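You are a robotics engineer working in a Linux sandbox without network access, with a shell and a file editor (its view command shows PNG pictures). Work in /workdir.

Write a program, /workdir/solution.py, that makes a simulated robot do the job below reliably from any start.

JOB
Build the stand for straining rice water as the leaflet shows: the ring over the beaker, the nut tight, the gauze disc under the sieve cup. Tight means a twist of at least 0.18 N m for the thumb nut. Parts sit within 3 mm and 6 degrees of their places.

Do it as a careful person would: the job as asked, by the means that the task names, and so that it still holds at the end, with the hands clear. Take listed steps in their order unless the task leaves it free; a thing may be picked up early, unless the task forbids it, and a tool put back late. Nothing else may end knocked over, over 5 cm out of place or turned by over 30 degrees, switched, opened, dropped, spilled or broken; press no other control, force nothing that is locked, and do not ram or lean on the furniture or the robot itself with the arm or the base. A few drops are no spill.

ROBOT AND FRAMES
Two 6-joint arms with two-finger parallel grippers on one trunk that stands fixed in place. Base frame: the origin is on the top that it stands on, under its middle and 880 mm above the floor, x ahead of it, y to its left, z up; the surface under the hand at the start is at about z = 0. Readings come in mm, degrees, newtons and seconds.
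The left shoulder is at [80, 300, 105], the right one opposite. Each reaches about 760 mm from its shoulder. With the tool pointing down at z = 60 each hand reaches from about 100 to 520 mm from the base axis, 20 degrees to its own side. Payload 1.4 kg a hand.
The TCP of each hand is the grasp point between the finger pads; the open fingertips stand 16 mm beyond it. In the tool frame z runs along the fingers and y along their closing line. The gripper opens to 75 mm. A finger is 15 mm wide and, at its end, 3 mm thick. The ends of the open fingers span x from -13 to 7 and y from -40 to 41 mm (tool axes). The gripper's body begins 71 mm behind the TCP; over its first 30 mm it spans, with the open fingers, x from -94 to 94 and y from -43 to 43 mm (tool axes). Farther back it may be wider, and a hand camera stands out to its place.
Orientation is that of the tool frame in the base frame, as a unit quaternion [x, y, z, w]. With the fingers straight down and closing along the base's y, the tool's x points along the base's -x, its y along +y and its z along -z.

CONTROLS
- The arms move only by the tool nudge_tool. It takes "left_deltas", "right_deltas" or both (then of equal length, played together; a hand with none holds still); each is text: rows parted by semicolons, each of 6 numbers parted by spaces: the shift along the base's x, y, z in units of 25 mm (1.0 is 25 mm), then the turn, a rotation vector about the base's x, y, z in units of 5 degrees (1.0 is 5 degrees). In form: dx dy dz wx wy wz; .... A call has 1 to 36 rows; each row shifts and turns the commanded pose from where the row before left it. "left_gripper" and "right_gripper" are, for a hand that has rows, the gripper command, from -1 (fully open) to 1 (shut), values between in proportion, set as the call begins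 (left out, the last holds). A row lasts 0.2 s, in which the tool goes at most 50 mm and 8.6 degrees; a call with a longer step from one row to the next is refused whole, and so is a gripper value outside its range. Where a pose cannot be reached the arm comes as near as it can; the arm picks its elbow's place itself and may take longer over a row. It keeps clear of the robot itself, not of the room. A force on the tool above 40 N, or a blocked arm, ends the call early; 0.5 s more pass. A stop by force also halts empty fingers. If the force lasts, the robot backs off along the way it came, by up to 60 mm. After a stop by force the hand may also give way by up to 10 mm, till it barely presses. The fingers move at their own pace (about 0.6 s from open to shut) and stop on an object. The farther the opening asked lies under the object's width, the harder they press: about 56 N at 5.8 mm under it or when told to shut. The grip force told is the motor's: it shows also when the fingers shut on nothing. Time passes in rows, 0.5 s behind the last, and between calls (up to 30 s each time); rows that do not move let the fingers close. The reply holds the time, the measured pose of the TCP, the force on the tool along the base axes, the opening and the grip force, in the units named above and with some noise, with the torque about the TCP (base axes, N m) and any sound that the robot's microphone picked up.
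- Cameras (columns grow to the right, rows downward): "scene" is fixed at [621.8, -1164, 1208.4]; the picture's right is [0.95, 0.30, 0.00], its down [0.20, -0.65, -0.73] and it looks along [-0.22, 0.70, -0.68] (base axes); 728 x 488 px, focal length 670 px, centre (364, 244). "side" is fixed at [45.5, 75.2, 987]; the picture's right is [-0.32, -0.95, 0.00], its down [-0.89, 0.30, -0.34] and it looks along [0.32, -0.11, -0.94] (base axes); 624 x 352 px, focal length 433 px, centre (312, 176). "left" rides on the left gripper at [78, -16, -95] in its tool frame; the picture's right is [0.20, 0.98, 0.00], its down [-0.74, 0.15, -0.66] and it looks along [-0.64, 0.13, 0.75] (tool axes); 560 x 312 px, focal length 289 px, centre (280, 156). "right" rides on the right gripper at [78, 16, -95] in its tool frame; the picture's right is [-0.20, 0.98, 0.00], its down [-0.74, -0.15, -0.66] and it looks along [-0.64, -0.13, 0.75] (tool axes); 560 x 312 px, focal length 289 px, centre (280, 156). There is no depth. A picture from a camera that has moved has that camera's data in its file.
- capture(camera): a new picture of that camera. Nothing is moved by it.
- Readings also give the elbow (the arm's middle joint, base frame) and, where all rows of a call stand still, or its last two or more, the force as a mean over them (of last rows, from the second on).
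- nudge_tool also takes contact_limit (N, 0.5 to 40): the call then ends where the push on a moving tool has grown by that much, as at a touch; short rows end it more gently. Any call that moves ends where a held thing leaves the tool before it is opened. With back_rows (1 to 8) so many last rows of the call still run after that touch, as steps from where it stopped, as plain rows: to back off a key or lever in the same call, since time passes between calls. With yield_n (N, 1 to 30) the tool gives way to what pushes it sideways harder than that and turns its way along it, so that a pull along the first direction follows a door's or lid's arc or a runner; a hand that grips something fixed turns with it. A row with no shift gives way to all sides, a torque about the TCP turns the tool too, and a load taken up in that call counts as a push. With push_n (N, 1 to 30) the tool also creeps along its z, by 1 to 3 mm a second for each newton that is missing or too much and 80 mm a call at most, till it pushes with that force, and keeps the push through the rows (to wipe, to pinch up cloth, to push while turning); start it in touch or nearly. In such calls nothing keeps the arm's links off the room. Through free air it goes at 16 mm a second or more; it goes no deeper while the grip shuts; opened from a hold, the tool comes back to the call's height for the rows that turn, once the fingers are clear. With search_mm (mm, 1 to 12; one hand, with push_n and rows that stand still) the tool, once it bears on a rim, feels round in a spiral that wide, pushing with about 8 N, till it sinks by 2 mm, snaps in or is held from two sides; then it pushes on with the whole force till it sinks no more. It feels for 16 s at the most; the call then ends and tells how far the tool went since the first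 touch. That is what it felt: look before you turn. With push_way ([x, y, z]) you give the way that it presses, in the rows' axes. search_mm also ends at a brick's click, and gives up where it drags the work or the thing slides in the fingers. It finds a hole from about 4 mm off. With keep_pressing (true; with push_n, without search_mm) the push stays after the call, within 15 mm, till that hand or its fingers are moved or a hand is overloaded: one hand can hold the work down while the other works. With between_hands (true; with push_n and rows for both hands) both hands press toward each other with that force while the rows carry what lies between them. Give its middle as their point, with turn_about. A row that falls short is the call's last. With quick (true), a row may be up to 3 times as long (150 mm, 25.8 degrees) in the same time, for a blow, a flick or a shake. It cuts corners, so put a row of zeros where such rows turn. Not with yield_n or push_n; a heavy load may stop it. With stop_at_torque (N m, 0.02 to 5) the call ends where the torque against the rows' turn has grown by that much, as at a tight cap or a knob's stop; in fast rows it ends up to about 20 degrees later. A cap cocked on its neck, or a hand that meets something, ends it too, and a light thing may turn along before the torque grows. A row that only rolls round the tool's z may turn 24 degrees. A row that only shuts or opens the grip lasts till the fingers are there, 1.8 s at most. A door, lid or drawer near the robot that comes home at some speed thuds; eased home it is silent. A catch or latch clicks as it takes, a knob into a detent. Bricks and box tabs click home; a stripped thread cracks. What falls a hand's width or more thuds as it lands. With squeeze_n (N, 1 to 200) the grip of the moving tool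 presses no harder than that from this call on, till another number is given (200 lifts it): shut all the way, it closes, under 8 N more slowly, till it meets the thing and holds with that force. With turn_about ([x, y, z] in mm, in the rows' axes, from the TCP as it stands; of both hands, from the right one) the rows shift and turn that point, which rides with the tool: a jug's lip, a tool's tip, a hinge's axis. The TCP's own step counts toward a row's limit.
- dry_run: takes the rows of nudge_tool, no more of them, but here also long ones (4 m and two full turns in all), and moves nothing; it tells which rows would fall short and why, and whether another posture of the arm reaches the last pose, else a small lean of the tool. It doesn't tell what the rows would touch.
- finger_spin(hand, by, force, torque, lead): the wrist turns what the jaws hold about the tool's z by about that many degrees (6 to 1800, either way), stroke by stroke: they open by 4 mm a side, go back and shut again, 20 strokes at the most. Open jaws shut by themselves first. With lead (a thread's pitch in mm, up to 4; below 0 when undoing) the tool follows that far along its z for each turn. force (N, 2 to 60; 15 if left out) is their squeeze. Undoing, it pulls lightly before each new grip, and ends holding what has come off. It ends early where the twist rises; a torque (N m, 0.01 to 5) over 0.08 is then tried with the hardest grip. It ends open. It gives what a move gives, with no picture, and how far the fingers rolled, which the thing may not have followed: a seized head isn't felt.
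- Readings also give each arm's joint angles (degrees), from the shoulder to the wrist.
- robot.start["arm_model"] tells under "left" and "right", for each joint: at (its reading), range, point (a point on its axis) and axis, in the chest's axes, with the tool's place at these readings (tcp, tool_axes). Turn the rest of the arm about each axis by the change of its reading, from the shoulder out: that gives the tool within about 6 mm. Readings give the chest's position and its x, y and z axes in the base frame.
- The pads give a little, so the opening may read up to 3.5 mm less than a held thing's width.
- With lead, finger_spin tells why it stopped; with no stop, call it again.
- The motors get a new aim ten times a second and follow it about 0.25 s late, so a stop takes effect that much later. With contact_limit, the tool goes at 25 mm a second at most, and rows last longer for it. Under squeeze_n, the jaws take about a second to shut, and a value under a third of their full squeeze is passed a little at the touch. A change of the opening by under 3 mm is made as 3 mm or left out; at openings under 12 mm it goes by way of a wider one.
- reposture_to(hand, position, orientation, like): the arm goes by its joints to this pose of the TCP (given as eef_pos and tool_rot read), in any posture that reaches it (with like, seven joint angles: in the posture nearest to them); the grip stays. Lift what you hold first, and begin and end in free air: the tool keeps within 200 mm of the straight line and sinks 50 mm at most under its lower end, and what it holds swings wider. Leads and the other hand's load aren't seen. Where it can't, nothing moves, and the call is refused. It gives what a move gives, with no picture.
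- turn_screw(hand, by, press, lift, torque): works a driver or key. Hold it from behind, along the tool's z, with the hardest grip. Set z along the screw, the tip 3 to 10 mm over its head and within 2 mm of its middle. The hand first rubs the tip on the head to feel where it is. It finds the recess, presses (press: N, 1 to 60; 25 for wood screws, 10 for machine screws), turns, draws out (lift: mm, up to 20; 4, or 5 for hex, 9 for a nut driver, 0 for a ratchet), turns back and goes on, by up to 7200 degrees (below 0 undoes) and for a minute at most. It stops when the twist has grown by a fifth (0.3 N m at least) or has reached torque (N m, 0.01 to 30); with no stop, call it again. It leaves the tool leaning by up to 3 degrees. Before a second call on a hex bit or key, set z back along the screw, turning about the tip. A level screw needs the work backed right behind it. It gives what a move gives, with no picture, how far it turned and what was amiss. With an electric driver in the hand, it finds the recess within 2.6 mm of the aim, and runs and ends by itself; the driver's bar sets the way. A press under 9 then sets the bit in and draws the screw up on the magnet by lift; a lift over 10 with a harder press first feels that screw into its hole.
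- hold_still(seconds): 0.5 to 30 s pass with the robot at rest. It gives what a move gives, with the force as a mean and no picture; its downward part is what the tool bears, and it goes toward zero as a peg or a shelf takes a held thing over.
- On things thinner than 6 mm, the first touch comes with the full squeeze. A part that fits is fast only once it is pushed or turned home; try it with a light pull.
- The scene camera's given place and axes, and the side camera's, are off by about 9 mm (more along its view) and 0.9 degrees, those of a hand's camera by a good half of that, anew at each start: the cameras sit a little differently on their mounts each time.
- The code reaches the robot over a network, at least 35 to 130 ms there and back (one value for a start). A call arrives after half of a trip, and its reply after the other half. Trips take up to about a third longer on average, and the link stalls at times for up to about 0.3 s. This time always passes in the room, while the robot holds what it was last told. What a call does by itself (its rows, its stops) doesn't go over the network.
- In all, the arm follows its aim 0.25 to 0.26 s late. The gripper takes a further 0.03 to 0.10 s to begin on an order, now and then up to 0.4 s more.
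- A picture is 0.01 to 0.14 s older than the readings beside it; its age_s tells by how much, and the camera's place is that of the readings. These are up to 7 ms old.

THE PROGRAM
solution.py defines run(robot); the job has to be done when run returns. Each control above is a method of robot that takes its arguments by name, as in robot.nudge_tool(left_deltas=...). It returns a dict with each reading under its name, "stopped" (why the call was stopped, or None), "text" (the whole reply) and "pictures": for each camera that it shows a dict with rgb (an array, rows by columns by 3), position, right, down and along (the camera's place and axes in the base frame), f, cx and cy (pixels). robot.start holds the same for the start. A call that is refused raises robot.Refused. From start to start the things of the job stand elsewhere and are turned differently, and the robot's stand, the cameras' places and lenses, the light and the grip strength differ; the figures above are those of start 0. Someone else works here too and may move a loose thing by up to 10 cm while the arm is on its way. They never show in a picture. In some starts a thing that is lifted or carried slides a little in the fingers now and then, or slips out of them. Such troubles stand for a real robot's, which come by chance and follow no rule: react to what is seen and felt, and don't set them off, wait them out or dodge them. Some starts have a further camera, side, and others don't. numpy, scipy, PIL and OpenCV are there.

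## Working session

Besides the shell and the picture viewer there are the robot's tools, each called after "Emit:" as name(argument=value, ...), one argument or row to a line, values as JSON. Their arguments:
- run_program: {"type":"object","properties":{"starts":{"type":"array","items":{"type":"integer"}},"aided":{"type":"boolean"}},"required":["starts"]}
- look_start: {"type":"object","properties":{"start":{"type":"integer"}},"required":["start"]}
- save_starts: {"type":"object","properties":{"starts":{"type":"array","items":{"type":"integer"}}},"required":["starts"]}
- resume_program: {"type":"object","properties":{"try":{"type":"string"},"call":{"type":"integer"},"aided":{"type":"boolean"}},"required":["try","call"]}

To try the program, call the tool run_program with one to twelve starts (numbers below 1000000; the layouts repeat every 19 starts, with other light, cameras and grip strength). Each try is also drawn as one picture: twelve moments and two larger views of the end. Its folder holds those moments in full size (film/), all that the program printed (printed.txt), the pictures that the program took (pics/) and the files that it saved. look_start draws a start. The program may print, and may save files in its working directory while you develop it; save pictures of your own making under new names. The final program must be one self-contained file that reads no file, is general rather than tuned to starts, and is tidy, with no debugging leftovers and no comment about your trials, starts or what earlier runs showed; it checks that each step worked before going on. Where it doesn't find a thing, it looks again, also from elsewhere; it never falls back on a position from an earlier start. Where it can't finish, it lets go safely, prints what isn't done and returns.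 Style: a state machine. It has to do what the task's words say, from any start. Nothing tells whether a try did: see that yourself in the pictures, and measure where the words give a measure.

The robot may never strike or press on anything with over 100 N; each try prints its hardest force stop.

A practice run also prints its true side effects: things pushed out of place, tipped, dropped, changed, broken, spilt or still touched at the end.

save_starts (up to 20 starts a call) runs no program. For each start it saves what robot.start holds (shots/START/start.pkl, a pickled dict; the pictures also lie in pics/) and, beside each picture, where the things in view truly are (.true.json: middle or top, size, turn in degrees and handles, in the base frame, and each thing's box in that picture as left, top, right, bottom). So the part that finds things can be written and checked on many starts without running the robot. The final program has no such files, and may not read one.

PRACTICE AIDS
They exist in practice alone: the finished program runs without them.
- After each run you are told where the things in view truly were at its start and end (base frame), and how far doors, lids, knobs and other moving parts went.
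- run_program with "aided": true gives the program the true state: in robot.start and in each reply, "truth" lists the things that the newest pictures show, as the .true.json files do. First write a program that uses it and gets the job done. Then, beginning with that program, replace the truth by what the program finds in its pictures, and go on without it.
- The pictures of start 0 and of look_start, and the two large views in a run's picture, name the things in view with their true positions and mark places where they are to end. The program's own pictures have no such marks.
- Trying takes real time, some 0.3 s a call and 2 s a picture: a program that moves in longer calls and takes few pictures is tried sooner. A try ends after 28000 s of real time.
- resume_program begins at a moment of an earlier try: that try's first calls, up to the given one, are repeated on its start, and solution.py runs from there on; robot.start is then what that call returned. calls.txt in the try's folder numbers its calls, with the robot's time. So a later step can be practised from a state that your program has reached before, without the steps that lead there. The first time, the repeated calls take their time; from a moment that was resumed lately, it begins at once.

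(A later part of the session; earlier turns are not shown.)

```bash
cd /workdir; python3 dev/show.py 033_start68 plain 130r 154r 159r >/dev/null 2>&1; cat src/20_things.py
```

```text
# ------------------------------------------------------------------------------------------------------ things

BOARD_HALF, BOARD_TOP, BOARD_COLOUR = (150, 210), 12, np.array([.87, 1, 1.11])
UPRIGHT, ON_SIDE, INVERTED = turn([0, 0, 0]), turn([0, 90, 0]), turn([0, 180, 0])
BEARINGS = np.arange(0, 360, 15)


@dataclass(eq=False)
class Grip:
    """A family of ways to hold a part, in the part's frame."""
    point: tuple            # between the pads; turns with the bearing about the part's axis
    bite: float             # how far the fingertips reach beyond that point
    width: float
    opening: float
    bearings: object
    pitches: object
    cost: float = 0
    roll: float = 0         # about the fingers; without it they close at right angles to the part's axis
    aside: float = 0        # how far the open hand stands off the middle, so that one finger sweeps the part in

    def hold(self, yaw, pitch):
        return (pose(place(yawed(yaw), self.point), aim(yaw, pitch)) @ yawed(self.roll)
                @ pose((.5, self.aside, self.bite - FINGERTIP)))


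@dataclass
class Thing:
    mesh: Mesh
    colour: str
    bulk: list              # solids for collision checks
    home: object = None     # where the board holds it
    lines: object = None    # printed lines (starts, ends) by which a clear thing is seen

    def facing(self, eye, outward=-1):
        """Which of the printed lines are seen squarely enough to show, and face the eye by at least so much."""
        sights = unit(eye - self.lines[0])
        return (abs(sights[:, 2]) < .85) & ((sights * unit(self.lines[0] * [1, 1, 0])).sum(1) >= outward)


@dataclass
class Part(Thing):
    base: str = ''          # the thing that it is put on
    seat: tuple = ()        # its place on that thing
    headings: object = ()   # the ways that it may be turned there; none for a round part
    key: float = 0          # the level of the part that meets the guide of its place
    entry: float = 0        # height over its place at which it does so
    stages: tuple = ()      # heights over its place at which it is lined up; it comes in at the first
    draw: float = 25        # how far it is lifted straight from where it lies
    slack: float = 1        # sideways error that its guide takes up with ease
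    play: float = 3.2       # how far it can be pushed sideways on its place, with the stand's give
    push: float = 5         # N
    squeeze: float = 30     # N
    threaded: bool = False
    showing: float = .55    # least share of it that shows its colour where it truly lies
    grips: tuple = ()
    rests: tuple = (UPRIGHT,)       # its axes in each way that it can lie on a flat top
    upsets: tuple = ()      # further axes round which it may be found after a fall
    tippings: tuple = ()    # further axes in which it may be let go, to turn it over by steps

    def grounded(self, lies):
        """The poses with these axes in which the part touches the ground, with its middle over the origin."""
        T = pose(R=lies)
        T[:, :2, 3] = -place(T, self.mesh.centre[2] * Z)[:, :2]
        T[:, 2, 3] = -place(T, self.mesh.corners)[..., 2].min(1)
        return T

    def lies(self, rest):
        """The poses of a rest at all bearings that make a difference."""
        yaws = BEARINGS if len(self.headings) or abs(rest[2, 2]) < .99 else [0]
        return self.grounded(turn(np.outer(yaws, Z)) @ rest)

    def settled(self, T):
        """The poses into which the part falls when it is let go on the board."""
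        changes = tilt(pose(R=self.rests + self.upsets)) - tilt(T)[:, None]
        changes = np.take_along_axis(changes, np.argmin(abs(changes), 1)[:, None], 1)
        spots = place(T, self.mesh.centre[2] * Z)
        spots[:, 2] = place(T, self.mesh.corners)[..., 2].min(1)
        return pose(spots) @ self.grounded(turn(unit(np.cross(Z, T[:, :3, 2])) * changes) @ axes(T))

    def rolled(self, T):
        """The same pose of a part that is alike all round, turned about its axis as in its rest on the side."""
        if tilt(T) < 30 or len(self.headings) == 1:
            return T
        angle = np.arctan2(-T[2, 1], -T[2, 0]) / RAD
        return T @ yawed(angle - wrap(angle, 90) * (len(self.headings) == 4))

    def turned(self, T, turns):
        """Poses in which the part is turned about its middle."""
        return T @ pose(self.mesh.centre[2] * Z, turn(turns)) @ pose(-self.mesh.centre[2] * Z)

    def lookalikes(self, T):
        """Trials of poses that may be taken for this one: reversed or farther along, and for a small part any turn."""
        if self.mesh.radius < 20:
            turns = [circle(lean, 0, round(14 * np.sin(lean * RAD))) for lean in range(25, 156, 26)]
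            return [(other, [3, 3, 3, 8, 8, 8], 1) for other in self.turned(T, np.vstack([0 * Z, 180 * Y, *turns]))]
        return [(self.turned(T, 180 * axis) @ pose(shift * self.mesh.centre[2] * Z), [3, 3, 3, 4, 4, 4], favour)
                for axis, favour in ((0 * Z, 1), (X, .9), (Y, .9)) for shift in (0, -.4, -.2, .2, .4)]

    def mishaps(self):
        """Poses in which a part that falls on its place may be caught there: askew in its guide, or on top of that."""
        leans = np.vstack([circle(lean, 0, count) for lean, count in ((15, 6), (33, 10), (51, 14), (69, 18))])
        perches = np.vstack([circle(11, self.entry, 6), circle(22, self.entry, 12)])
        return np.concatenate([self.grounded(turn(leans)), pose(perches)])

    def leanings(self, rest, count=300):
        """Poses spread evenly over all the ways in which the part may lean from a rest."""
        size, way, yaw = (np.outer(np.arange(count) + .5, [.8192, .6710, .5497]) % 1).T
        leans = np.c_[np.cos(2 * np.pi * way), np.sin(2 * np.pi * way), 0 * way] * 50 * size[:, None]
        return self.grounded(turn(np.outer(360 * yaw, Z)) @ turn(leans) @ rest)


def hoops(*rings):
    starts = [circle(radius, z, 48) for radius, z in rings]
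    return np.array([np.vstack(starts), np.vstack([np.roll(ring, -1, 0) for ring in starts])])


FIXTURES = {
    'board': Thing(Mesh(box(-150, 150, -210, 210, 0, 12)), 'slate', [Block((-150, -210, 0), (150, 210, 12))], pose()),
    'foot': Thing(
        Mesh(slab((-45, 45, -75, 75, 0), (-45, 45, -75, 75, 12.6), (-43.6, 43.6, -73.6, 73.6, 14)),
             lathe([(19, 14), (18, 14), (18, 56), (13.4, 56), (11.4, 53), (11.4, 14)], (0, 46), 4),
             lathe([(34, 14), (33, 14), (33, 22), (28.75, 22), (26.75, 19), (26.75, 14), (26, 14)], (0, -28))),
        'crimson', [Block((-45, -75, 0), (45, 75, 14)), Block((-18, 28, 0), (18, 64, 56)), rod(33, 0, 22, (0, -28))],
        pose((20, 0, 12))),
    'holder': Thing(Mesh(lathe([(20, 0), (20, 22), (12, 22), (12, 0)], sides=4)), 'wood',
                    [Block((-20, -20, 0), (20, 20, 22))], pose((118, 40, 12))),
    'tripod': Thing(Mesh(lathe([(31, 47), (39, 47), (39, 58), (31, 58), (31, 47)])), 'wood',
                    [rod(40, 0, 58)], pose((105, 155, 12))),
    'peg': Thing(Mesh(lathe([(0, 0), (2.5, 0), (2.5, 7), (0, 7)], sides=12)), 'wood', [rod(4, 0, 7)],
                 pose((118, -45, 12))),
    'bars': Thing(Mesh(box(-11, 11, 38, 46, 0, 8), box(-37, 37, -42, -34, 0, 8)), 'wood',
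                  [Block((-11, 38, 0), (11, 46, 8)), Block((-37, -42, 0), (37, -34, 8))], pose((-100, 0, 12))),
}

# Room kept free for what stands round the board: low things left and right, a shelf, and last the leaflet.
LEAFLET = 176       # its foot stands no nearer than this
SURROUNDINGS = [
    (Block((-230, -520, 0), (200, -300, 95)), pose()),
    (Block((-50, -520, 0), (200, -226, 95)), pose()),
    (Block((-190, 208, 0), (0, 440, 24)), pose()),
    (Block((-150, 390, 215), (300, 700, 700)), pose()),
    (Block((0, -500, 0), (200, 500, 320)), pose((LEAFLET, 0, 0), turn(28 * Y))),
]

CUP_BODY = Mesh(lathe([(0, 0), (37, 0), (42, 12), (42, 34), (0, 34)], sides=24))
CUP_HANDLE = loft([[(85.5, 5.4, z), (76, 10.5, z), (40, 10.5, z), (40, -10.5, z), (76, -10.5, z), (85.5, -5.4, z)]
                   for z in (25.5, 30.8)])

PARTS = {
    'post': Part(
        Mesh(lathe([(0, 0), (11, 0), (11, 127), (6.75, 127), (6.75, 144), (5.5, 146), (0, 146)], sides=4),
             lathe([(2.8, 146), (2.8, 158), (0, 158)], sides=16)),
        'brown', [Block((-11, -11, 0), (11, 11, 127)), rod(8, 127, 146), rod(3, 146, 158)], pose((118, 40, 12)),
        base='foot', seat=(0, 46, 14), headings=range(0, 360, 90), entry=42, stages=(66, 48),
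        draw=40, slack=1, push=8, squeeze=45, showing=.3,
        grips=(Grip((0, 0, 100), 16, 22, 56, range(0, 360, 90), range(10, 70, 5)),
               *(Grip((0, 0, z), 7, 22, 44, range(0, 360, 90), [*range(-140, -35, 10), *range(40, 145, 10)],
                      1 + abs(z - 75) / 60) for z in (20, 45, 70, 90, 112))),
        rests=(UPRIGHT, ON_SIDE)),
    'beaker': Part(
        Mesh(lathe([(0, 0), (25.7, 0), (28.5, 85), (27.3, 85), (24.5, 3), (0, 3)])), 'line', [rod(28.5, 0, 85)],
        lines=hoops((26.25, 16.25), (26.75, 32.25), (27.25, 48.25), (27.75, 64.25)),
        base='foot', seat=(0, -28, 14), entry=8, stages=(32, 14), draw=30, slack=1.2, push=3, squeeze=15, showing=.15,
        grips=(Grip((0, 0, 62), 13, 55, 75, BEARINGS, range(10, 95, 5)),
               Grip((0, 0, 50), 13, 54, 75, BEARINGS, [*range(-115, -40, 10), *range(95, 120, 10)], 1)),
        rests=(UPRIGHT, turn([0, 88.1, 0]))),
    'ring': Part(
        Mesh(lathe([(7, 0), (14, 0), (14, 20), (7, 20), (7, 0)], sides=4), box(-9, 9, -37.5, -13.5, 0, 10),
             lathe([(30.7, 0), (39, 0), (39, 10), (32.7, 10), (30.7, 8), (30.7, 0)], (0, -74))),
        'pale', [Block((-14, -14, 0), (14, 14, 20)), Block((-9, -40, 0), (9, 0, 10)),
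                 Tube((30.7, 39), (0, 10), (0, -74))], pose((-100, 49.5, 20)),
        base='post', seat=(0, 0, 127), headings=(0,), entry=19, stages=(50, 38, 24),
        draw=30, slack=.6, push=6, squeeze=50, showing=.25,
        grips=(Grip((0, 0, 17.5), 4, 28, 48, (0, 180), range(0, 60, 5)),
               Grip((0, 0, 11), 8, 28, 50, (90, 270), range(0, 60, 5)))),
    'nut': Part(
        Mesh(lathe([(3, 8), (3, 0), (9.7, 0), (9.7, 4), (13, 4), (13.8, 5), (13.8, 15), (13, 16), (3, 16), (3, 8)])),
        'gold', [rod(14, 0, 16)],
        base='post', seat=(0, 0, 147), entry=11, stages=(32, 16), slack=.5, push=3, squeeze=30, threaded=True,
        grips=(Grip((0, 0, 11), 5, 28, 48, BEARINGS, range(0, 95, 5)),
               Grip((0, 0, 10), 4, 28, 48, BEARINGS, [*range(-75, -40, 5), *range(105, 140, 5)], 1),
               Grip((0, 0, 8.5), 3, 28, 44, BEARINGS, [*range(140, 160, 5), *range(200, 230, 5)], 1),
               *(Grip((0, 0, 8), 3, 16, 36, BEARINGS, [90], 1.5, roll) for roll in (90, -90)),
               *(Grip((0, 0, 11), 4, 28, 36 + 2 * abs(aside), BEARINGS + 7, range(0, 50, 10), 3, 0, aside)
                 for aside in (0, 15, -15))),
        rests=(UPRIGHT, ON_SIDE, INVERTED), tippings=(turn(102 * Y),)),
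    'cone': Part(
        Mesh(lathe([(0, 0), (5, 0), (6, 18), (30, 48), (30, 56), (38.8, 56), (38.8, 92), (37, 92), (37, 58.5),
                    (31, 58.5), (29, 50), (0, 20)])),
        'green', [Tube((37, 38.8), (56, 92)), rod(38.8, 56, 58.5), rod(30, 36, 56), rod(14, 0, 36)],
        pose((105, 155, 14)),
        base='ring', seat=(0, -74, -46), key=48, entry=8, stages=(72, 30, 14),
        draw=70, slack=1.2, push=3, squeeze=25, showing=.3,
        grips=(*(Grip((0, side * 37.7, 84), 9, 2, 26, BEARINGS, range(10, 80, 5)) for side in (1, -1)),
               *(Grip((0, side * 37.7, 85), 7, 2, 20, BEARINGS, [*range(-70, 10, 10), 80, 90], 1) for side in (1, -1)),
               Grip((0, 0, 10), 6, 11, 40, BEARINGS, range(70, 290, 10), 1)),
        rests=(turn([0, 59, 0]), ON_SIDE, INVERTED), upsets=(UPRIGHT,)),
    'disc': Part(
        Mesh(lathe([(0, 0), (34.4, 0), (34.4, 4.7), (28.8, 4.7), (28.8, 1), (6, 1), (6, 18), (0, 18)])),
        'pale', [rod(34.4, 0, 4.5), rod(6, 0, 18)],
        base='cone', seat=(0, 0, 58.5), entry=33.5, stages=(54, 39), slack=1.2, play=1.6, push=1.5, squeeze=25,
        grips=(Grip((0, 0, 13.5), 5, 12, 30, BEARINGS, range(0, 50, 5)),
               Grip((0, 0, 13.5), 4, 12, 24, BEARINGS, [*range(-50, 0, 10), 55, 65, 75], 1),
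               Grip((0, 0, 2.4), 3, 68.8, 75, BEARINGS, [*range(110, 160, 10), *range(210, 260, 10)], 2)),
        upsets=(INVERTED,), tippings=(turn(55 * Y), turn(72 * Y))),
    'cup': Part(
        Mesh(lathe([(0, 0), (33, 0), (36, 4), (36, 12), (41.3, 12), (41.3, 34), (38.8, 34), (38.8, 14.25),
                    (31.5, 14.25), (31.5, 2), (0, 2)]),
             CUP_HANDLE),
        'yellow', [Tube((38.8, 41.3), (12, 34)), rod(38, 0, 14.3), Block((40, -10.5, 25), (85.5, 10.5, 31))],
        base='cone', seat=(0, 0, 80), headings=(-90,), entry=12, stages=(34, 17),
        slack=1, push=4, squeeze=35,
        grips=(*(Grip((0, side * 39.9, 27), 8, 2.5, 26, BEARINGS, range(0, 65, 5)) for side in (1, -1)),
               *(Grip((way * 62, 0, 27), 3, 21, 40, [90 - way * 90], range(100, 265, 5), 2) for way in (1, -1))),
        upsets=(INVERTED, ON_SIDE), tippings=(turn(-40 * Y), turn(-90 * Y), INVERTED)),
    'lid': Part(
        Mesh(lathe([(0, 0), (35, 0), (38, 3), (38, 7), (43, 7), (43, 10.7), (7.9, 12.7), (7.9, 31), (0, 31)])),
        'brown', [rod(43, 0, 12.7), rod(7.9, 0, 31)],
        base='cup', seat=(0, 0, 27), entry=7, stages=(28, 12), slack=1, push=4, squeeze=30,
        grips=(Grip((0, 0, 24), 8, 16, 40, BEARINGS, range(0, 65, 5)),
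               Grip((0, 0, 25), 6, 16, 32, BEARINGS, [*range(-50, 0, 10), 70, 80], 1))),
}
THINGS = {**FIXTURES, **PARTS}


def over_board(points, margin=0):
    return (abs(points[..., :2]) < np.add(BOARD_HALF, margin)).all(-1)


# ----------------------------------------------------------------------------------------------------- gripper

FINGERTIP = 16
# sections of a finger: z, least and greatest x, inner and outer y from the pad
FINGER = np.array([(-63, -93, 7, 4.3, 24.3), (-56, -90, 7, 3.8, 23), (-50, -65, 7.2, 3.4, 21.4),
                   (-12.7, -27, 7, 0, 6.4), (FINGERTIP, -5, 4.7, 0, 3.2)])
ROLL_AXIS = -43.5
PALM = Mesh(box(-92, 4, -44, 44, -86, -64), lathe([(0, -190), (30, -190), (30, -86), (0, -86)], (ROLL_AXIS, 0), 12))
# spheres (x, y, z, radius) round the gripper's body and the camera with its bracket
PALM_BALLS = np.vstack([grid(np.linspace(-86, -2, 7), np.linspace(-38, 38, 6), [-72], [10]),
                        grid((-80, -8), (-30, 0, 30), [-88], [16]), grid([ROLL_AXIS], [0], (-115, -145, -175), [42]),
                        [(10, 0, -120, 28), (45, 0, -115, 30), (84, 0, -104, 40)]])
SPARE = .2      # share of their radii that the spheres can do without at a pinch


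@functools.lru_cache(None)
def finger_mesh(opening):
    half = opening / 2
    return Mesh(slab(*[(x0, x1, half + y0, half + y1, z) for z, x0, x1, y0, y1 in FINGER]),
                slab(*[(x0, x1, -half - y1, -half - y0, z) for z, x0, x1, y0, y1 in FINGER]))


def finger_points(*openings):
    points = []
    for opening, z in itertools.product(openings, (-56, -47, -34, -22, -12, -3, 4, 10, FINGERTIP)):
        x0, x1, y0, y1 = (np.interp(z, FINGER[:, 0], FINGER[:, i]) for i in range(1, 5))
        points += [(x, side * (opening / 2 + y), z) for side in (1, -1)
                   for x, y in ((x0, y0), (x1, y0), (x0, y1), (x1, y1), ((x0 + x1) / 2, y1))]
    return np.array(points)
```

View /workdir/v/a.png

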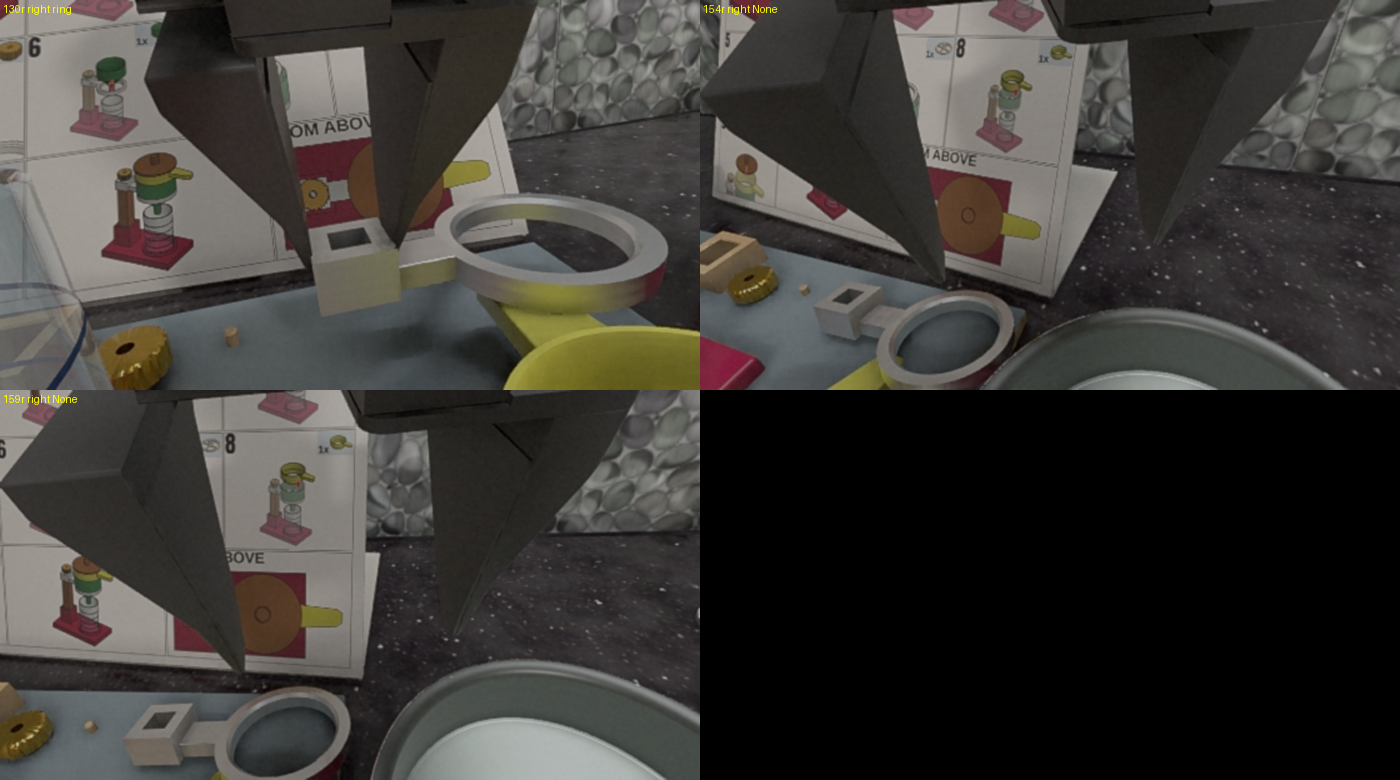

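```bash
cd /workdir; cat src/45_eyes.py
```

```text
def foremost(found, count):
    """The poses with the best scores, from pairs of both."""
    found = sorted(found, key=lambda guess: -guess[0])
    return [T for score, T in found[:count] if score > max(.1, found[0][0] / 2)]


def against_surroundings(view, points):
    """Which points are seen against the leaflet or the other things round the board, many of which are white."""
    eye = origin(view.pose)
    behind = eye + (points - eye) * (eye[2] - 5) / np.maximum(eye[2] - points[:, 2:], 1e-3)
    inside = [solid.distance(place(inverse(T), behind)) < 0 for solid, T in SURROUNDINGS]
    return np.any(inside, 0) | (behind[:, 0] > LEAFLET)


class Eyes:
    """Takes pictures with the hand cameras and brings the belief into line with them."""

    def __init__(self, robot, arms, belief):
        self.robot, self.arms, self.belief = robot, arms, belief
        self.gains = {hand: np.ones(3) for hand in HANDS}
        self.views = {}
        self.loose = set(PARTS)
        self.strayed = False    # whether a loose part has gone since the last search of the board

    def capture(self, hand):
        view = View(self.robot.capture(camera=hand)['pictures'][hand], self.gains[hand])
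        self.belief.drift(hand)
        self.views[hand] = view
        return view

    def view(self, camera):
        """A hand's newest picture, with the camera's place as it is now believed; or a picture that was kept."""
        if isinstance(camera, View):
            return camera
        view = self.views[camera]
        view.pose, view.sensitivity = self.belief.camera(camera)
        return view

    def keep(self, hand):
        """A hand's newest picture, for use after the hand has moved on."""
        view = copy.copy(self.view(hand))
        view.sensitivity, view.screens = 0, self.meshes()[hand]
        return view

    def bodies(self, *without, clear=False):
        return [body for name, bodies in self.meshes(clear).items() if name not in without for body in bodies]

    def meshes(self, clear=False):
        """All that hides other things, by name, with its pose; if asked, also what only veils them."""
        found = {name: [(thing.mesh, self.belief.pose(name))] for name, thing in THINGS.items()
                 if name in self.belief and (clear or thing.lines is None)}
        for hand, arm in self.arms.items():
            tool = self.belief.pose(hand)
            found[hand] = [(finger_mesh(round(arm.width)), tool), (PALM, tool)]
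        return found

    def measure(self, hands, names, spacing):
        """For each camera and body: outline points, and their sensitivity to the belief's variables."""
        meshes, bodies, traces = self.meshes(), self.bodies(), []
        for view in map(self.view, hands):
            for name in names:
                T, body = self.belief.body(name)
                thing = THINGS.get(name) or Thing(meshes[name][0][0], 'dark', [])
                if not view.may_show(thing.mesh, T):
                    continue
                eye = place(inverse(T), origin(view.pose))
                edges = [(*thing.mesh.outline(eye), thing.colour if thing.lines is None else 'clear')]
                if thing.lines is not None:
                    starts, ends = thing.lines[:, thing.facing(eye)]
                    edges.append((starts, ends, np.zeros(len(starts), bool), thing.colour))
                span = thing.mesh.radius * view.focal / norm(thing.mesh.centre - eye)
                for starts, ends, outer, colour in edges:
                    step = spacing * np.clip(span / 50, .5, 1.5) * (1.5 if colour == 'clear' else 1)
                    points, pixels, normals, outer = view.trace(place(T, starts), place(T, ends), outer, bodies, step)
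                    if len(points):
                        slopes = view.slopes(points, normals) @ (body - view.sensitivity)
                        traces.append((view, (pixels, normals, outer, colour), slopes))
        return traces

    def fit(self, hands, names, most=48):
        """Iterated Kalman update from the outlines of the named bodies; gives how well they match, from 0 to 1."""
        belief = self.belief
        spreads, directions = np.linalg.eigh(belief.covariance)
        root = directions * np.sqrt(np.maximum(spreads, 0))
        total, reach, rounds = np.zeros(belief.size), None, 2
        while rounds:
            traces = self.measure(hands, names, 4 if reach and reach < 10 else 7)
            if sum(len(slopes) for _, _, slopes in traces) < 8:
                return 0
            slopes = np.vstack([slopes for _, _, slopes in traces]) @ root
            reach = reach or int(np.clip(3.5 * np.percentile(norm(slopes), 90), 4, most))
            offsets, weights = map(np.vstack, zip(*[view.matches(*trace, reach) for view, trace, _ in traces]))
            strengths, basis = np.linalg.eigh(slopes.T @ slopes)
            basis = basis[:, strengths > min(.1, strengths[-1] / 2)]
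            scales = np.maximum(reach * np.array([.27, .18, .13, .09, .06]), .8)
            step, information = robust_fit(slopes @ basis, offsets, weights, -total @ basis,
                                           1 if reach <= 4 else min(reach ** 2 // 5 + 5, 300), scales)
            total += basis @ step
            belief.shift(root @ basis @ step)
            rounds -= reach <= 4
            reach = max(reach // 3, 4)
        shrink = root @ basis
        belief.covariance = belief.covariance - shrink @ (np.eye(len(step)) - np.linalg.inv(information)) @ shrink.T
        misses = offsets - (slopes @ basis @ step)[:, None]
        return (weights * np.exp(-.5 * misses ** 2)).max(1).mean()

    def agreement(self, hands, name, least=.2):
        """Share of the visible surface of a part that shows its colour; None where too little of it is in view."""
        part, T = PARTS[name], self.belief.pose(name)
        points = place(T, part.mesh.samples if part.lines is None else part.lines[0])
        others, shares = self.bodies(name, clear=True), []
        for view in map(self.view, hands):
            pixels, tint = view.pixels(points), view.tint(part.colour)
            visible = view.holds(pixels) & (view.depths(others, pixels) > view.local(points)[:, 2] - 1)
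            share = view.sample(tint, pixels[None])[0]
            if part.colour == 'pale' and name not in self.belief.holders and T[2, 3] < 100:
                visible &= ~against_surroundings(view, points)
            if part.lines is not None:
                visible &= part.facing(place(inverse(T), origin(view.pose)), 0)
                share -= view.sample(tint, view.pixels(points + np.outer([-5, 5], T[:3, 2])[:, None])).mean(0)
            shares += list(share[visible])
        return np.mean(shares) if len(shares) > least * len(points) / (1 if part.lines is None else 2) else None

    def set_balance(self, hand):
        """Takes out the camera's colour cast, by the colour of the board."""
        view, points = self.view(hand), grid(range(-140, 141, 10), range(-200, 201, 10), [BOARD_TOP])
        pixels = view.pixels(points)
        free = view.holds(pixels) & (view.depths(self.bodies(), pixels) > view.local(points)[:, 2] - 1)
        if free.sum() > 100:
            colours = view.sample(view.raw, pixels[None])[0][free] + 1
            self.gains[hand] = np.clip(BOARD_COLOUR / np.median(colours / colours[:, 1:2], 0), .8, 1.25)
            view.balance(self.gains[hand])

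    def find_fingers(self, hand):
        """Finds how a camera sits on its hand, from the open fingers in its first and in its newest picture."""
        belief, views = self.belief, [View(self.robot.start['pictures'][hand]), self.views[hand]]
        before, fits = belief.save(), []
        for shift, order in itertools.product(grid((-8, 0, 8), (-4, 0, 4), (-10, 0, 10)), (views[::-1], views)):
            belief.restore(before)
            belief.values[hand, 'mount'] = pose(shift) @ belief.values[hand, 'mount']
            match = -norm(shift) / 300
            for view in order:
                self.views[hand] = view
                match += self.fit([hand], [hand])
            fits.append((match, belief.save()))
        belief.restore(max(fits, key=lambda fit: fit[0])[1])

    def find_board(self, hand, reach):
        """Finds the board in a camera's newest picture, so far from where it is expected, first by its colours."""
        view, belief = self.views[hand], self.belief
        before, expected = belief.save(), origin(inverse(belief.values['base']))
        belief.reset('base', pose(), np.zeros(6))
        view.pose = belief.camera(hand)[0]
        shifts = np.arange(-reach, reach + 1, 12)
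        boards = grid(shifts, shifts, [0], range(-10, 11, 5))
        boards = yawed(boards[:, 3], boards[:, :3] + expected)
        patches = [('slate', .5, grid((-135, -70, 70, 135), (-195, -90, 90, 195), [BOARD_TOP])),
                   ('slate', -.5, grid((-175, 175), (-140, 0, 140), [0])),
                   ('crimson', 1, place(FIXTURES['foot'].home, FIXTURES['foot'].mesh.samples[:32])),
                   ('green', .5, place(PARTS['cone'].home, PARTS['cone'].mesh.samples[:16])),
                   ('brown', .3, place(PARTS['post'].home, PARTS['post'].mesh.samples[:16]))]
        scores, fits = 0, []
        for colour, weight, points in patches:
            pixels = view.pixels(place(boards, points))
            scores += weight * (view.sample(view.tint(colour), pixels) * view.holds(pixels)).mean(1)
        landmarks = [name for name, thing in THINGS.items() if thing.home is not None]
        for _ in range(6):
            board = boards[np.argmax(scores)]
            scores[norm(origin(boards) - origin(board)) < reach / 4] = -1
            belief.reset('base', inverse(board), [20, 20, 2, .1, .1, 3])
            with belief.supposing({name: PARTS[name].home for name in landmarks if name in PARTS}):
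                self.fit([hand], landmarks, 60)
                self.set_balance(hand)
                fits.append((self.fit([hand], landmarks), belief.camera(hand)[0], self.gains[hand]))
            belief.restore(before)
        match, camera, self.gains[hand] = max(fits, key=lambda fit: fit[0])
        view.balance(self.gains[hand])
        if match < .35:
            return False
        belief.observe(hand, camera)
        self.fit([hand], list(FIXTURES))
        return True

    def colour_maps(self, hands, name):
        """For each picture: where it shows a part's colour that no other thing explains, and the others' depths."""
        part, maps = PARTS[name], []
        unlike = [other for other, thing in THINGS.items() if thing.colour != part.colour]
        for view in map(self.view, hands):
            explained = np.float32(view.depth_map(self.bodies(name, *unlike)) < FAR)
            tint = view.tint(part.colour) * (1 - cv2.dilate(explained, np.ones((5, 5))))
            if part.lines is not None:
                tint = cv2.GaussianBlur(cv2.dilate(tint, np.ones((3, 3))), (0, 0), 1)
            maps.append((view, tint, view.depth_map(self.bodies(name, 'board'))))
        return maps

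    @staticmethod
    def likely_spots(maps, part, near):
        """The spots on the top, the board and the foot near which a part's colour shows."""
        spots = grid(np.arange(-300, 192, 4), np.arange(-280, 300, 4), [0])
        spots = spots if near is None else spots[norm(spots[:, :2] - near[:2]) < 130]
        spots[:, 2] = BOARD_TOP * over_board(spots)
        spots[FIXTURES['foot'].bulk[0].distance(place(inverse(FIXTURES['foot'].home), spots)) <= 0, 2] += 14
        spots = spots[FIXTURES['holder'].bulk[0].distance(spots - origin(FIXTURES['holder'].home)) > 3]
        likely, middle = np.zeros(len(spots), bool), part.mesh.centre[2]
        for (view, tint, _), level in itertools.product(maps, (min(middle, 20), 1.6 * middle)):
            pixels, haze = view.pixels(spots + level * Z), cv2.blur(tint, (int(part.mesh.radius),) * 2)
            telling = ~against_surroundings(view, spots + level * Z) | (part.colour != 'pale')
            likely |= view.holds(pixels, -15) & (view.sample(haze, pixels[None])[0] > .06) & telling
        return spots[likely]

    def relief(self, name):
        """Gives a function that tells how high the other things stand under points, leaving out what overhangs."""
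        bodies = self.bodies(name, *HANDS, clear=True)
        quads = np.vstack([place(T, mesh.corners)[mesh.quads] for mesh, T in bodies if T[2, 3] < 80])
        heights = np.zeros((400, 400), np.float32)
        for quad in quads[np.argsort(quads[..., 2].mean(1))]:
            cv2.fillConvexPoly(heights, np.int32(quad[:, 1::-1] / 2 + 200), quad[:, 2].mean())
        return lambda points: heights[tuple(np.moveaxis(np.int32(points[..., :2] / 2 + 200).clip(0, 399), -1, 0))]

    def standing_out(self, maps, part, T, spots):
        """How much more a part's colour shows on it than round it, for a pose that is shifted to each of the spots."""
        inner, ways = place(T, part.mesh.samples[:48] if part.lines is None else part.lines[0][::3]), unit(circle(1, 0))
        halo = ways * ((place(T, part.mesh.corners) @ ways.T).max(0) + 9)[:, None] + Z * inner[:, 2].mean()
        return self.coverage(maps, spots, inner) - .6 * self.coverage(maps, spots, halo)

    def guesses(self, hands, name, near):
        """For each way that a loose part can lie, the poses at which its colour is best matched."""
        part, maps, guesses = PARTS[name], self.colour_maps(hands, name), []
        spots = self.likely_spots(maps, part, near)
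        for lies in map(part.lies, part.rests) if len(spots) else ():
            found = []
            for T in lies:
                scores = self.standing_out(maps, part, T, spots)
                for _ in range(1 if len(lies) > 1 else 4):
                    best = np.argmax(scores)
                    found.append((scores[best], pose(spots[best]) @ T))
                    scores[norm(spots - spots[best]) < (25 if part.lines is None else 7)] = -1
            guesses += foremost(found, 4 if part.mesh.radius > 30 else 24)
        return guesses

    def tumbles(self, hands, name, near):
        """For each rest, the best matched poses in which a fallen part leans from it or lies on other things."""
        part, maps, guesses = PARTS[name], self.colour_maps(hands, name), []
        spots, ground = self.likely_spots(maps, part, near)[::3] * [1, 1, 0], self.relief(name)

        def best(T, spots):
            points = place(T, part.mesh.samples)
            spots = spots + (ground(spots[:, None] + points) - points[:, 2]).max(1)[:, None] * Z
            scores = self.standing_out(maps, part, T, spots)
            return scores.max(), spots[np.argmax(scores)], T

        for rest in (*part.rests, *part.upsets) if len(spots) else ():
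            found = []
            for top in sorted((best(T, spots) for T in part.leanings(rest)), key=lambda guess: -guess[0])[:12]:
                for size in (12, 6):
                    steps = top[1] * [1, 1, 0] + size * grid((-.6, -.3, 0, .3, .6), (-.6, -.3, 0, .3, .6), [0])
                    leans = part.grounded(turn(size * np.vstack([np.eye(3), -np.eye(3), 0 * Z])) @ axes(top[2]))
                    top = max((best(T, steps) for T in leans), key=lambda guess: guess[0])
                found.append((top[0], pose(top[1]) @ top[2]))
            guesses += foremost(found, 8)
        return guesses

    @staticmethod
    def coverage(maps, spots, points):
        hits, seen = 0, len(points) / 4
        points = spots[:, None] + points
        for view, tint, depth in maps:
            pixels = view.pixels(points)
            visible = view.holds(pixels) & (view.sample(depth, pixels) > view.local(points)[..., 2] - 10)
            hits, seen = hits + (view.sample(tint, pixels) * visible).sum(1), seen + visible.sum(1)
        return hits / seen

    def rate(self, hands, name):
        """Fits a part and tells how sure that is; from 1 on it counts as seen."""
        match, share = self.fit(hands, [name]), self.agreement(hands, name)
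        least = {'pale': (.3, .25), 'line': (.245, .25), 'gold': (.3, .3)}.get(PARTS[name].colour, (.33, .5))
        return 0 if share is None else min(match / least[0], 1.5 * share / least[1]) * min(share / least[1], 1)

    def afloat(self, name):
        """Whether nothing would bear a part that lay as it is believed to."""
        points = place(self.belief.pose(name), PARTS[name].mesh.corners)
        gaps = [solid.distance(place(inverse(self.belief.pose(other)), points)).min()
                for other, thing in THINGS.items() if other != name and other in self.belief for solid in thing.bulk]
        return name not in self.belief.holders and min(points[:, 2].min(), *gaps) > 5

    def adopt(self, hands, name, trials, least=1):
        """Tries poses for a part, each with a spread and a favour, and keeps the one that explains most, if any fits."""
        belief, top = self.belief, 0
        before = best = belief.save()
        for T, spread, favour in trials:
            belief.restore(before)
            belief.reset(name, T, spread)
            rating = self.rate(hands, name)
            if rating > max(least / favour, min(least, 1)):
                length = sum(len(slopes) for _, _, slopes in self.measure(hands, [name], 4))
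                score = rating * length ** .6 * favour * (1 if tilt(T) < 45 else .87) * (1 - .3 * self.afloat(name))
                if score > top:
                    top, best = score, belief.save()
        belief.restore(best)
        return best is not before

    def search(self, hands, name, near=None, hints=(), least=1, leaning=False):
        """Looks for a part all over the pictures, or near a point; if asked, also leaning on something.

        Hints are poses to try as well, the likeliest first.
        """
        part = PARTS[name]
        trials = [(T, [3, 3, 6, 6, 6, 8], 1.1) for T in hints[:1]] + [(T, [5, 5, 5, 7, 7, 8], .95) for T in hints[1:]]
        trials += [(part.home, [1.5, 1.5, .5, 1, 1, 3], 1.3)] * (part.home is not None)
        for rank, T in enumerate(self.guesses(hands, name, near)):
            trials.append((T, [4, 4, .4, .4, .4, 8], 1))
            if hints and rank < 3:
                trials.append((raised(T, 4), [4, 4, 4, 12, 12, 8], .8))
            middle = place(T, part.mesh.centre)
            if tilt(T) < 45 and over_board(middle, part.mesh.radius) and not over_board(middle, -15):
                outward = np.sign(middle) * np.eye(3)[np.argmax(abs(middle[:2]) - BOARD_HALF)]
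                overhanging = pose((*origin(T)[:2], BOARD_TOP), turn(15 * np.cross(Z, outward)) @ axes(T))
                trials.append((overhanging, [6, 6, 5, 8, 8, 8], .9))
        if leaning:
            trials += [(T, [6, 6, 6, 9, 9, 9], .92) for T in self.tumbles(hands, name, near)]
        found = self.adopt(hands, name, trials, least)
        if found and leaning:
            self.adopt(hands, name, part.lookalikes(self.belief.pose(name)), least)
        if found:
            self.belief.values[name] = part.rolled(self.belief.values[name])
        if found and name == 'cup':
            self.find_handle(hands)
        return found

    def doubt(self, hands, name):
        """Tries whether a part is better explained by lying in another way."""
        before, T = self.belief.save(), self.belief.pose(name)
        self.search(hands, name, origin(T), [T, PARTS[name].turned(T, 180 * Y)], 1.25)
        if tilt(inverse(T) @ self.belief.pose(name)) < 10:
            self.belief.restore(before)

    def handle_areas(self, hands, angles):
        """For each turn of the cup, how much more yellow than other colours its handle would cover, in square mm."""
        T, areas = self.belief.pose('cup'), np.zeros(len(angles))
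        handles = place(T @ yawed(angles), CUP_HANDLE.reshape(-1, 3))
        for view in map(self.view, hands):
            body = cv2.dilate(np.float32(view.depth_map([(CUP_BODY, T)]) < FAR), np.ones((5, 5)))
            votes = (2 * view.tint('yellow') - 1) * (1 - body)
            others = cv2.erode(view.depth_map(self.bodies('cup', *FIXTURES)), np.ones((5, 5)))
            for i, (pixels, depths) in enumerate(zip(view.pixels(handles), view.local(handles)[..., 2])):
                if depths.min() > 20:
                    outline = cv2.convexHull(np.int32(pixels * 16))
                    covered = cv2.fillConvexPoly(np.zeros(votes.shape, np.uint8), outline, 1, shift=4) > 0
                    areas[i] += votes[covered & (others > depths.max())].sum() * (depths.mean() / view.focal) ** 2
        return areas

    def find_handle(self, hands):
        """Turns the cup's model to where its handle is; a small turn has to suit both the colour and the outline."""
        belief, angles = self.belief, wrap(np.arange(0, 360, 1.5))
        areas = self.handle_areas(hands, angles)
        gains = areas - areas[0] - np.where(abs(angles) < 15, 25, 350)
        if gains.max() > 0:
            before, angle = belief.save(), angles[np.argmax(gains)]
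            needed = 1.03 * self.fit(hands, ['cup']) if abs(angle) < 15 else 0
            belief.restore(before)
            belief.values['cup'] = belief.values['cup'] @ yawed(angle)
            belief.widen('cup', 2 * np.r_[0, 0, 0, belief.values['cup'][:3, 2]])
            if self.fit(hands, ['cup']) < needed:
                belief.restore(before)

    def track(self, hands, name, spreads):
        """Follows a known part, trying ever wider spreads; the belief changes only where it is seen."""
        belief, top = self.belief, .75
        before = best = belief.save()
        for spread in spreads:
            belief.restore(before)
            belief.widen(name, spread)
            rating = self.rate(hands, name)
            if rating > top:
                top, best = rating * 1.15, belief.save()
            if rating > 1.3:
                break
        belief.restore(best)
        return best is not before

    def follow(self, hands, name):
        """Finds a known part again: near where it was, or else farther off or swung round between the pads."""
        if name not in self.belief.holders:
            return (self.track(hands, name, ([.7, .7, .2, .3, .3, 1], [3, 3, 2, 3, 3, 5]))
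                    or self.search(hands, name, origin(self.belief.pose(name))))
        swings = pose(10 * Z, turn(np.outer([-45, -30, -15, 15, 30, 45], Y))) @ pose(-10 * Z)
        return (self.track(hands, name, ([.4, .4, .4, .7, .7, .7], [3, 1, 3, 3, 8, 3], [8, 2, 8, 6, 20, 6]))
                or self.adopt(hands, name, [(T, [6, 2, 6, 4, 8, 4], 1) for T in swings @ self.belief.values[name]]))

    def register(self, hand):
        """Fits a camera to all that stands free; where that goes badly, it tries with more doubt of the arm."""
        belief = self.belief
        names = [name for name in THINGS if name in belief and name not in belief.holders]
        before = belief.save()
        match = self.fit([hand], names)
        if match < .4:
            first = belief.save()
            belief.restore(before)
            belief.widen((hand, 'offset'), [.7, .5, .7, 1, 1, 1])
            if self.fit([hand], names, 60) < max(match + .1, .33):
                belief.restore(first)

    def confirm(self, hands, name):
        """Looks for a loose part that doesn't show where it lay, and forgets it if it is plainly gone."""
        share, least, T = self.agreement(hands, name, .4), PARTS[name].showing, self.belief.pose(name)
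        if share is None or share > least or self.search(hands, name, origin(T), [T], 1.4):
            return
        if share < least / 2 and self.agreement(hands, name, .6) is not None:
            self.belief.forget(name)
            self.strayed = True

    def look(self, hands, focus=None):
        """Takes pictures and updates the cameras and the parts.

        Tells whether the part in focus is seen, or None if its place is hidden.
        """
        belief = self.belief
        free = [name for name in PARTS if name in belief and name in self.loose and name not in belief.holders]
        for name in free:
            belief.widen(name, [.2, .2, .05, .05, .05, .3])
        for hand in hands:
            self.capture(hand)
            self.register(hand)
        for name in free:
            if name != focus:
                self.confirm(hands, name)
        seen = self.follow(hands, focus) if focus in belief and self.agreement(hands, focus) is not None else None
        if 'cup' in belief and (self.agreement(hands, 'cup') or 0) > .5:
            self.find_handle(hands)
        return seen
```

```bash
cd /workdir; cat src/40_view.py; cat dev/lost2.py
```

```text
# ---------------------------------------------------------------------------------------------------- pictures

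# hue, its spread, and the saturations between which a pixel comes to count as that colour
HUES = {'crimson': (345, 12, .3, .45), 'green': (132, 20, .25, .4), 'yellow': (57, 9, .28, .42),
        'brown': (23, 8, .28, .42), 'gold': (41, 9, .38, .52), 'wood': (32, 9, .18, .3), 'slate': (208, 20, .08, .15)}
FAR = 9999


class View:
    """One picture, with its camera's pose in the board's frame."""

    def __init__(self, picture, balance=(1, 1, 1)):
        self.raw = cv2.GaussianBlur(picture['rgb'].astype(np.float32), (0, 0), .6)
        self.size = np.array(self.raw.shape[1::-1])
        self.focal, self.centre = picture['f'], np.array([picture['cx'], picture['cy']]) - .5
        frame = np.array([picture['right'], picture['down'], picture['along']]).T
        self.pose = pose(picture['position'], Rotation.from_matrix(frame).as_matrix())
        self.sensitivity, self.screens = 0, []      # screens hid things when the picture was taken
        self.balance(balance)

    def balance(self, gains):
        """Takes out a colour cast; what is overexposed stays as white as it can be."""
        self.image, self.tints = self.raw * np.float32(gains), {}
        self.image += ramp(self.raw, 238, 251) * (self.image.max(2, keepdims=True) - self.image)
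        self.hsv = cv2.cvtColor(self.image / 255, cv2.COLOR_RGB2HSV)

    def tint(self, colour):
        """How well each pixel fits a colour, from 0 to 1."""
        if colour not in self.tints:
            hue, saturation, value = cv2.split(self.hsv)
            if colour in HUES:
                middle, spread, low, high = HUES[colour]
                fit = ramp(abs(wrap(hue - middle)), 2.2 * spread, spread) * ramp(saturation, low, high)
                fit *= ramp(value, .18, .28) if colour == 'slate' else ramp(value, .05, .1)
            elif colour == 'pale':
                fit = ramp(saturation, .2, .12) * (1 - self.tint('slate')) * ramp(value, .22, .36)
            elif colour == 'clear':
                fit = np.full_like(value, .6)
            elif colour == 'dark':
                fit = ramp(saturation, .35, .2) * ramp(value, .55, .35)
            else:
                blue = self.image[..., 2] - self.image[..., 0]
                dent = cv2.morphologyEx(self.image[..., 0], cv2.MORPH_BLACKHAT, np.ones((5, 5), np.uint8))
                fit = ramp(dent / (self.image[..., 0] + dent + 15), .025, .11) * ramp(blue / (value * 255 + 10), .1, .25)
            self.tints[colour] = fit.astype(np.float32)
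        return self.tints[colour]

    def local(self, points):
        return (points - origin(self.pose)) @ axes(self.pose)

    def pixels(self, points):
        local = self.local(points)
        return local[..., :2] / np.maximum(local[..., 2:], 1e-3) * self.focal + self.centre

    def holds(self, pixels, margin=3):
        return ((pixels > margin) & (pixels < self.size - 1 - margin)).all(-1)

    def sample(self, image, pixels):
        maps = np.clip(pixels, -9, 9999).astype(np.float32)
        return cv2.remap(image, maps[..., 0], maps[..., 1], cv2.INTER_LINEAR, borderMode=cv2.BORDER_REPLICATE)

    def may_show(self, mesh, T):
        local = self.local(place(T, mesh.centre))
        slope = self.size / 2 / self.focal
        return ((abs(local[:2]) - slope * local[2]) / np.hypot(1, slope) < mesh.radius).all()

    def depths(self, bodies, pixels):
        """Depth of the nearest of the bodies (mesh, pose) at each pixel."""
        rays = np.c_[(pixels - self.centre) / self.focal, np.ones(len(pixels))]
        nearest = np.full(len(rays), np.inf)
        for mesh, T in bodies + self.screens:
            if not self.may_show(mesh, T):
                continue
            M = inverse(self.pose) @ T
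            quads, normals = place(M, mesh.corners)[mesh.quads], mesh.normals @ axes(M).T
            offsets = (normals * place(M, mesh.middles)).sum(1)
            front = (offsets < 0) & (quads[..., 2].max(1) > 5)
            if not front.any():
                continue
            quads, normals, offsets = quads[front], normals[front], offsets[front]
            flat = quads[..., :2] / np.maximum(quads[..., 2:], 1e-3)
            low, high = flat.min(1), flat.max(1)
            near = np.flatnonzero(((rays[:, :2] >= low.min(0)) & (rays[:, :2] <= high.max(0))).all(1))
            u, v = rays[near, :1], rays[near, 1:2]
            i, j = np.nonzero((u >= low[:, 0]) & (u <= high[:, 0]) & (v >= low[:, 1]) & (v <= high[:, 1]))
            i = near[i]
            inside = ((np.cross(quads, np.roll(quads, -1, 1))[j] * rays[i, None]).sum(2) <= 1e-9).all(1)
            i, j = i[inside], j[inside]
            np.minimum.at(nearest, i, offsets[j] / np.minimum((normals[j] * rays[i]).sum(1), -1e-9))
        return nearest

    def depth_map(self, bodies):
        """Coarse picture of the bodies' depths."""
        depths = self.depths(bodies, grid(range(2, self.size[1], 4), range(2, self.size[0], 4))[:, ::-1])
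        return np.float32(np.minimum(depths, FAR)).reshape(self.size[1] // 4, -1).repeat(4, 0).repeat(4, 1)

    def trace(self, starts, ends, outer, bodies, spacing):
        """Evenly spaced visible points on edges: their places, pixels, picture normals and silhouette flags."""
        reach = norm((starts + ends) / 2 - origin(self.pose))
        lengths = np.minimum(norm(self.pixels(starts) - self.pixels(ends)),
                             1.5 * self.focal * norm(starts - ends) / reach)
        total = np.r_[0, np.cumsum(lengths)]
        marks = np.arange(spacing / 2, total[-1], spacing)
        edge = np.searchsorted(total, marks) - 1
        along = (ends - starts)[edge]
        points = starts[edge] + along * ((marks - total[edge]) / lengths[edge])[:, None]
        pixels, depth = self.pixels(points), self.local(points)[:, 2]
        normals = unit(self.pixels(points + 1e-3 * along) - pixels)[:, ::-1] * [1, -1]
        keep = np.flatnonzero((depth > 20) & self.holds(pixels))
        probes = pixels[keep] + .15 * normals[keep] * outer[edge[keep], None]
        keep = keep[self.depths(bodies, probes) > depth[keep] - 1]
        return points[keep], pixels[keep], normals[keep], outer[edge[keep]]

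    def profiles(self, image, pixels, normals, offsets):
        tangents = normals[:, ::-1] * [-1, 1]
        lines = pixels[:, None] + offsets[:, None] * normals[:, None]
        return sum(self.sample(image, lines + shift * tangents[:, None]) for shift in (-1.2, 0, 1.2)) / 3

    def matches(self, pixels, normals, outer, colour, reach):
        """Offsets along the normals at which the picture shows a fitting edge or line, and their weights."""
        offsets = np.arange(-reach - 3, reach + 3.1, .5)
        if colour == 'line':
            red = self.profiles(self.image[..., 0], pixels, normals, offsets)
            strength = np.minimum(red[:, :-8], red[:, 8:]) - red[:, 4:-4]
            strength = 200 * np.maximum(strength, 0) / (red[:, 4:-4] + 40)
            weight = self.profiles(self.tint('line'), pixels, normals, offsets)[:, 4:-4] * .8 + .2
        else:
            rgb = self.profiles(self.image, pixels, normals, offsets)
            strength = norm(rgb[:, 5:-3] - rgb[:, 3:-5])
            tint = self.profiles(self.tint(colour), pixels, normals, offsets)
            inside, outside = tint[:, :-8], tint[:, 8:]
            weight = np.where(outer[:, None], (.25 + .75 * inside) * (1 - .4 * outside),
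                              .1 + .6 * np.maximum(inside, outside))
        left, middle, right = strength[:, :-2], strength[:, 1:-1], strength[:, 2:]
        shift = .25 * (left - right) / np.minimum(left - 2 * middle + right, -1e-6)
        score = ((middle > left) & (middle >= right)) * weight[:, 1:-1] * middle ** 2 / (middle ** 2 + 64)
        best = np.argsort(-score, 1)[:, :int(min(8, 2 + reach / 4))]
        return np.take_along_axis(offsets[5:-5] + np.clip(shift, -1, 1), best, 1), np.take_along_axis(score, best, 1)

    def slopes(self, points, normals):
        """How far the points move along their picture normals for a twist of their body."""
        local = self.local(points)
        push = np.c_[normals, -(normals * local[:, :2]).sum(1) / local[:, 2]] * (self.focal / local[:, 2:])
        push = push @ axes(self.pose).T
        return np.c_[push, np.cross(points, push)]


def robust_fit(slopes, offsets, weights, mean, starts, scales, gain=.15):
    """Linear fit to ambiguous matches under a unit normal prior, from many starts: solution and information."""
    size = len(mean)
    x = mean + np.random.default_rng(0).normal(size=(starts, size))
    x[0] = 0
    products = (slopes[:, :, None] * slopes[:, None]).reshape(len(slopes), -1)
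    for scale in scales:
        misses = offsets - (x @ slopes.T)[..., None]
        fits = weights * np.exp(-.5 * (misses / scale) ** 2)
        total = fits.sum(2)
        trust = total / (total + .2) * gain / scale ** 2
        pull = (trust * (fits * misses).sum(2) / (total + 1e-9)) @ slopes + mean - x
        information = (trust @ products).reshape(-1, size, size) + np.eye(size)
        x = x + np.linalg.solve(information, pull[..., None])[..., 0]
    misses = offsets - (x @ slopes.T)[..., None]
    fits = (weights * np.exp(-.5 * (misses / max(scales[-1], 1)) ** 2)).max(2)
    best = np.argmax(2 * gain * fits.sum(1) - .5 * ((x - mean) ** 2).sum(1))
    return x[best], information[best]
"""lost2.py RUN NAME CALL...: searches for a lost part in the looks at these calls, as seek does at the seat; saves it"""
exec(open("/workdir/dev/lost.py").read().rsplit("if __name__",1)[0])
run,name,*calls=sys.argv[1:]; R=Rec(run); kept=[]
for c in calls:
    n=R.at(int(c)); j=R.job(n)
    if name in j.belief: j.belief.forget(name)
    kept.append(j.eyes.keep(n['hands'][0]))
t=n['truth'][TN[name]]; B=np.array(n['truth']['strainer parts board']['centre'])*[1,1,0]; c=np.array(t['centre'])-B; seat=j.seat(name); t0=time.time()
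j.eyes.search(kept,name,c,[seat,*seat@PARTS[name].mishaps()] if norm(c-origin(seat))<70 else [seat],leaning=True)
print(run,name,c,t['tilt'],score(j,name,c,t['tilt']),name in j.belief and (place(j.belief.pose(name),PARTS[name].mesh.centre),j.eyes.rate(kept,name)),'%.0fs'%(time.time()-t0))
if name in j.belief: pickle.dump((run,int(calls[0]),name,j.belief.values),open('/workdir/dev/found/%s_%s.pkl'%(run,calls[0]),'wb'))
```

```bash
cd /workdir; export OMP_NUM_THREADS=1 OPENBLAS_NUM_THREADS=1; cat dev/lost.py | head -60; python3 dev/lost2.py 033_start68 ring 154 159;  python3 dev/lost2.py 033_start68 ring 162 166
```

```text
"""lost.py [RUN...]: replays the search for dropped parts on the first pictures that showed their place"""
exec(open('/workdir/dev/show.py').read().split("if __name__")[0])
import re,time
np.set_printoptions(precision=1,suppress=True,linewidth=200)
TN={'post':'square post','cone':'filter cone','lid':'sieve lid','nut':'thumb nut','disc':'gauze disc','ring':'ring arm','cup':'sieve cup','beaker':'measuring beaker'}
def cases(run):
    log=open(find(run)+'/log.txt').read().splitlines(); R=None
    for i,l in enumerate(log):
        if ' DROP ' in l or 'left the tool' in l:
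            call=int(l.split()[0]); name=next(re.search(r"== recover \['(\w+)",m)[1] for m in log[i:] if '== recover' in m)
            end=next((int(m.split()[0]) for m in log[i:] if '== grasp' in m),10**6); R=R or Rec(run)
            hand='left' if 'left_deltas' in R.calls[call][1] else 'right'
            snaps=[n for n in R.snaps if call<n['call']<=end]; true=None; kept=[]; j=None
            for n in snaps:
                t=n['truth'].get(TN[name])
                if t and t['call']>call: true=t; B=np.array(n['truth']['strainer parts board']['centre'])*[1,1,0]; break
            if not true: continue
            c=np.array(true['centre'])-B
            for n in snaps[:10]:
                k=R.job(n)
                if name in k.belief: k.belief.forget(name)
                v=k.eyes.keep(n['hands'][0]); px=v.pixels(c[None])
                if v.holds(px,25)[0] and v.depths(k.eyes.bodies(name,'board',*HANDS),px)[0]>v.local(c)[2]-10: kept.append(v); j=k
                if len(kept)==VIEWS: break
            if j: yield run,call,name,j,kept,np.array(R.calls[call][2][hand+'_eef_pos'])-B,c,true['tilt']
VIEWS=int(os.environ.get('VIEWS',2))
def score(j,name,c,t):
    if name not in j.belief: return 'NONE'
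    T=j.belief.pose(name); e=norm(place(T,PARTS[name].mesh.centre)-c)
    return ('ok ' if e<5 and abs(tilt(T)-t)<8 else 'BAD')+' e%.0f t%.0f'%(e,tilt(T))
if __name__=='__main__':
    for run in sys.argv[1:]:
        for run,call,name,j,kept,near,c,t in cases(run):
            if os.environ.get('ONLY',name)!=name: continue
            t0=time.time(); j.eyes.search(kept,name,near,[j.seat(name)],leaning=True)
            print(run,call,name,'views',len(kept),'true',c,t,'=>',score(j,name,c,t),'%.0fs'%(time.time()-t0),flush=True)
033_start68 ring [ 109. -154.   29.] 13 NONE False 4s
033_start68 ring [ 109. -154.   29.] 13 NONE False 4s
```

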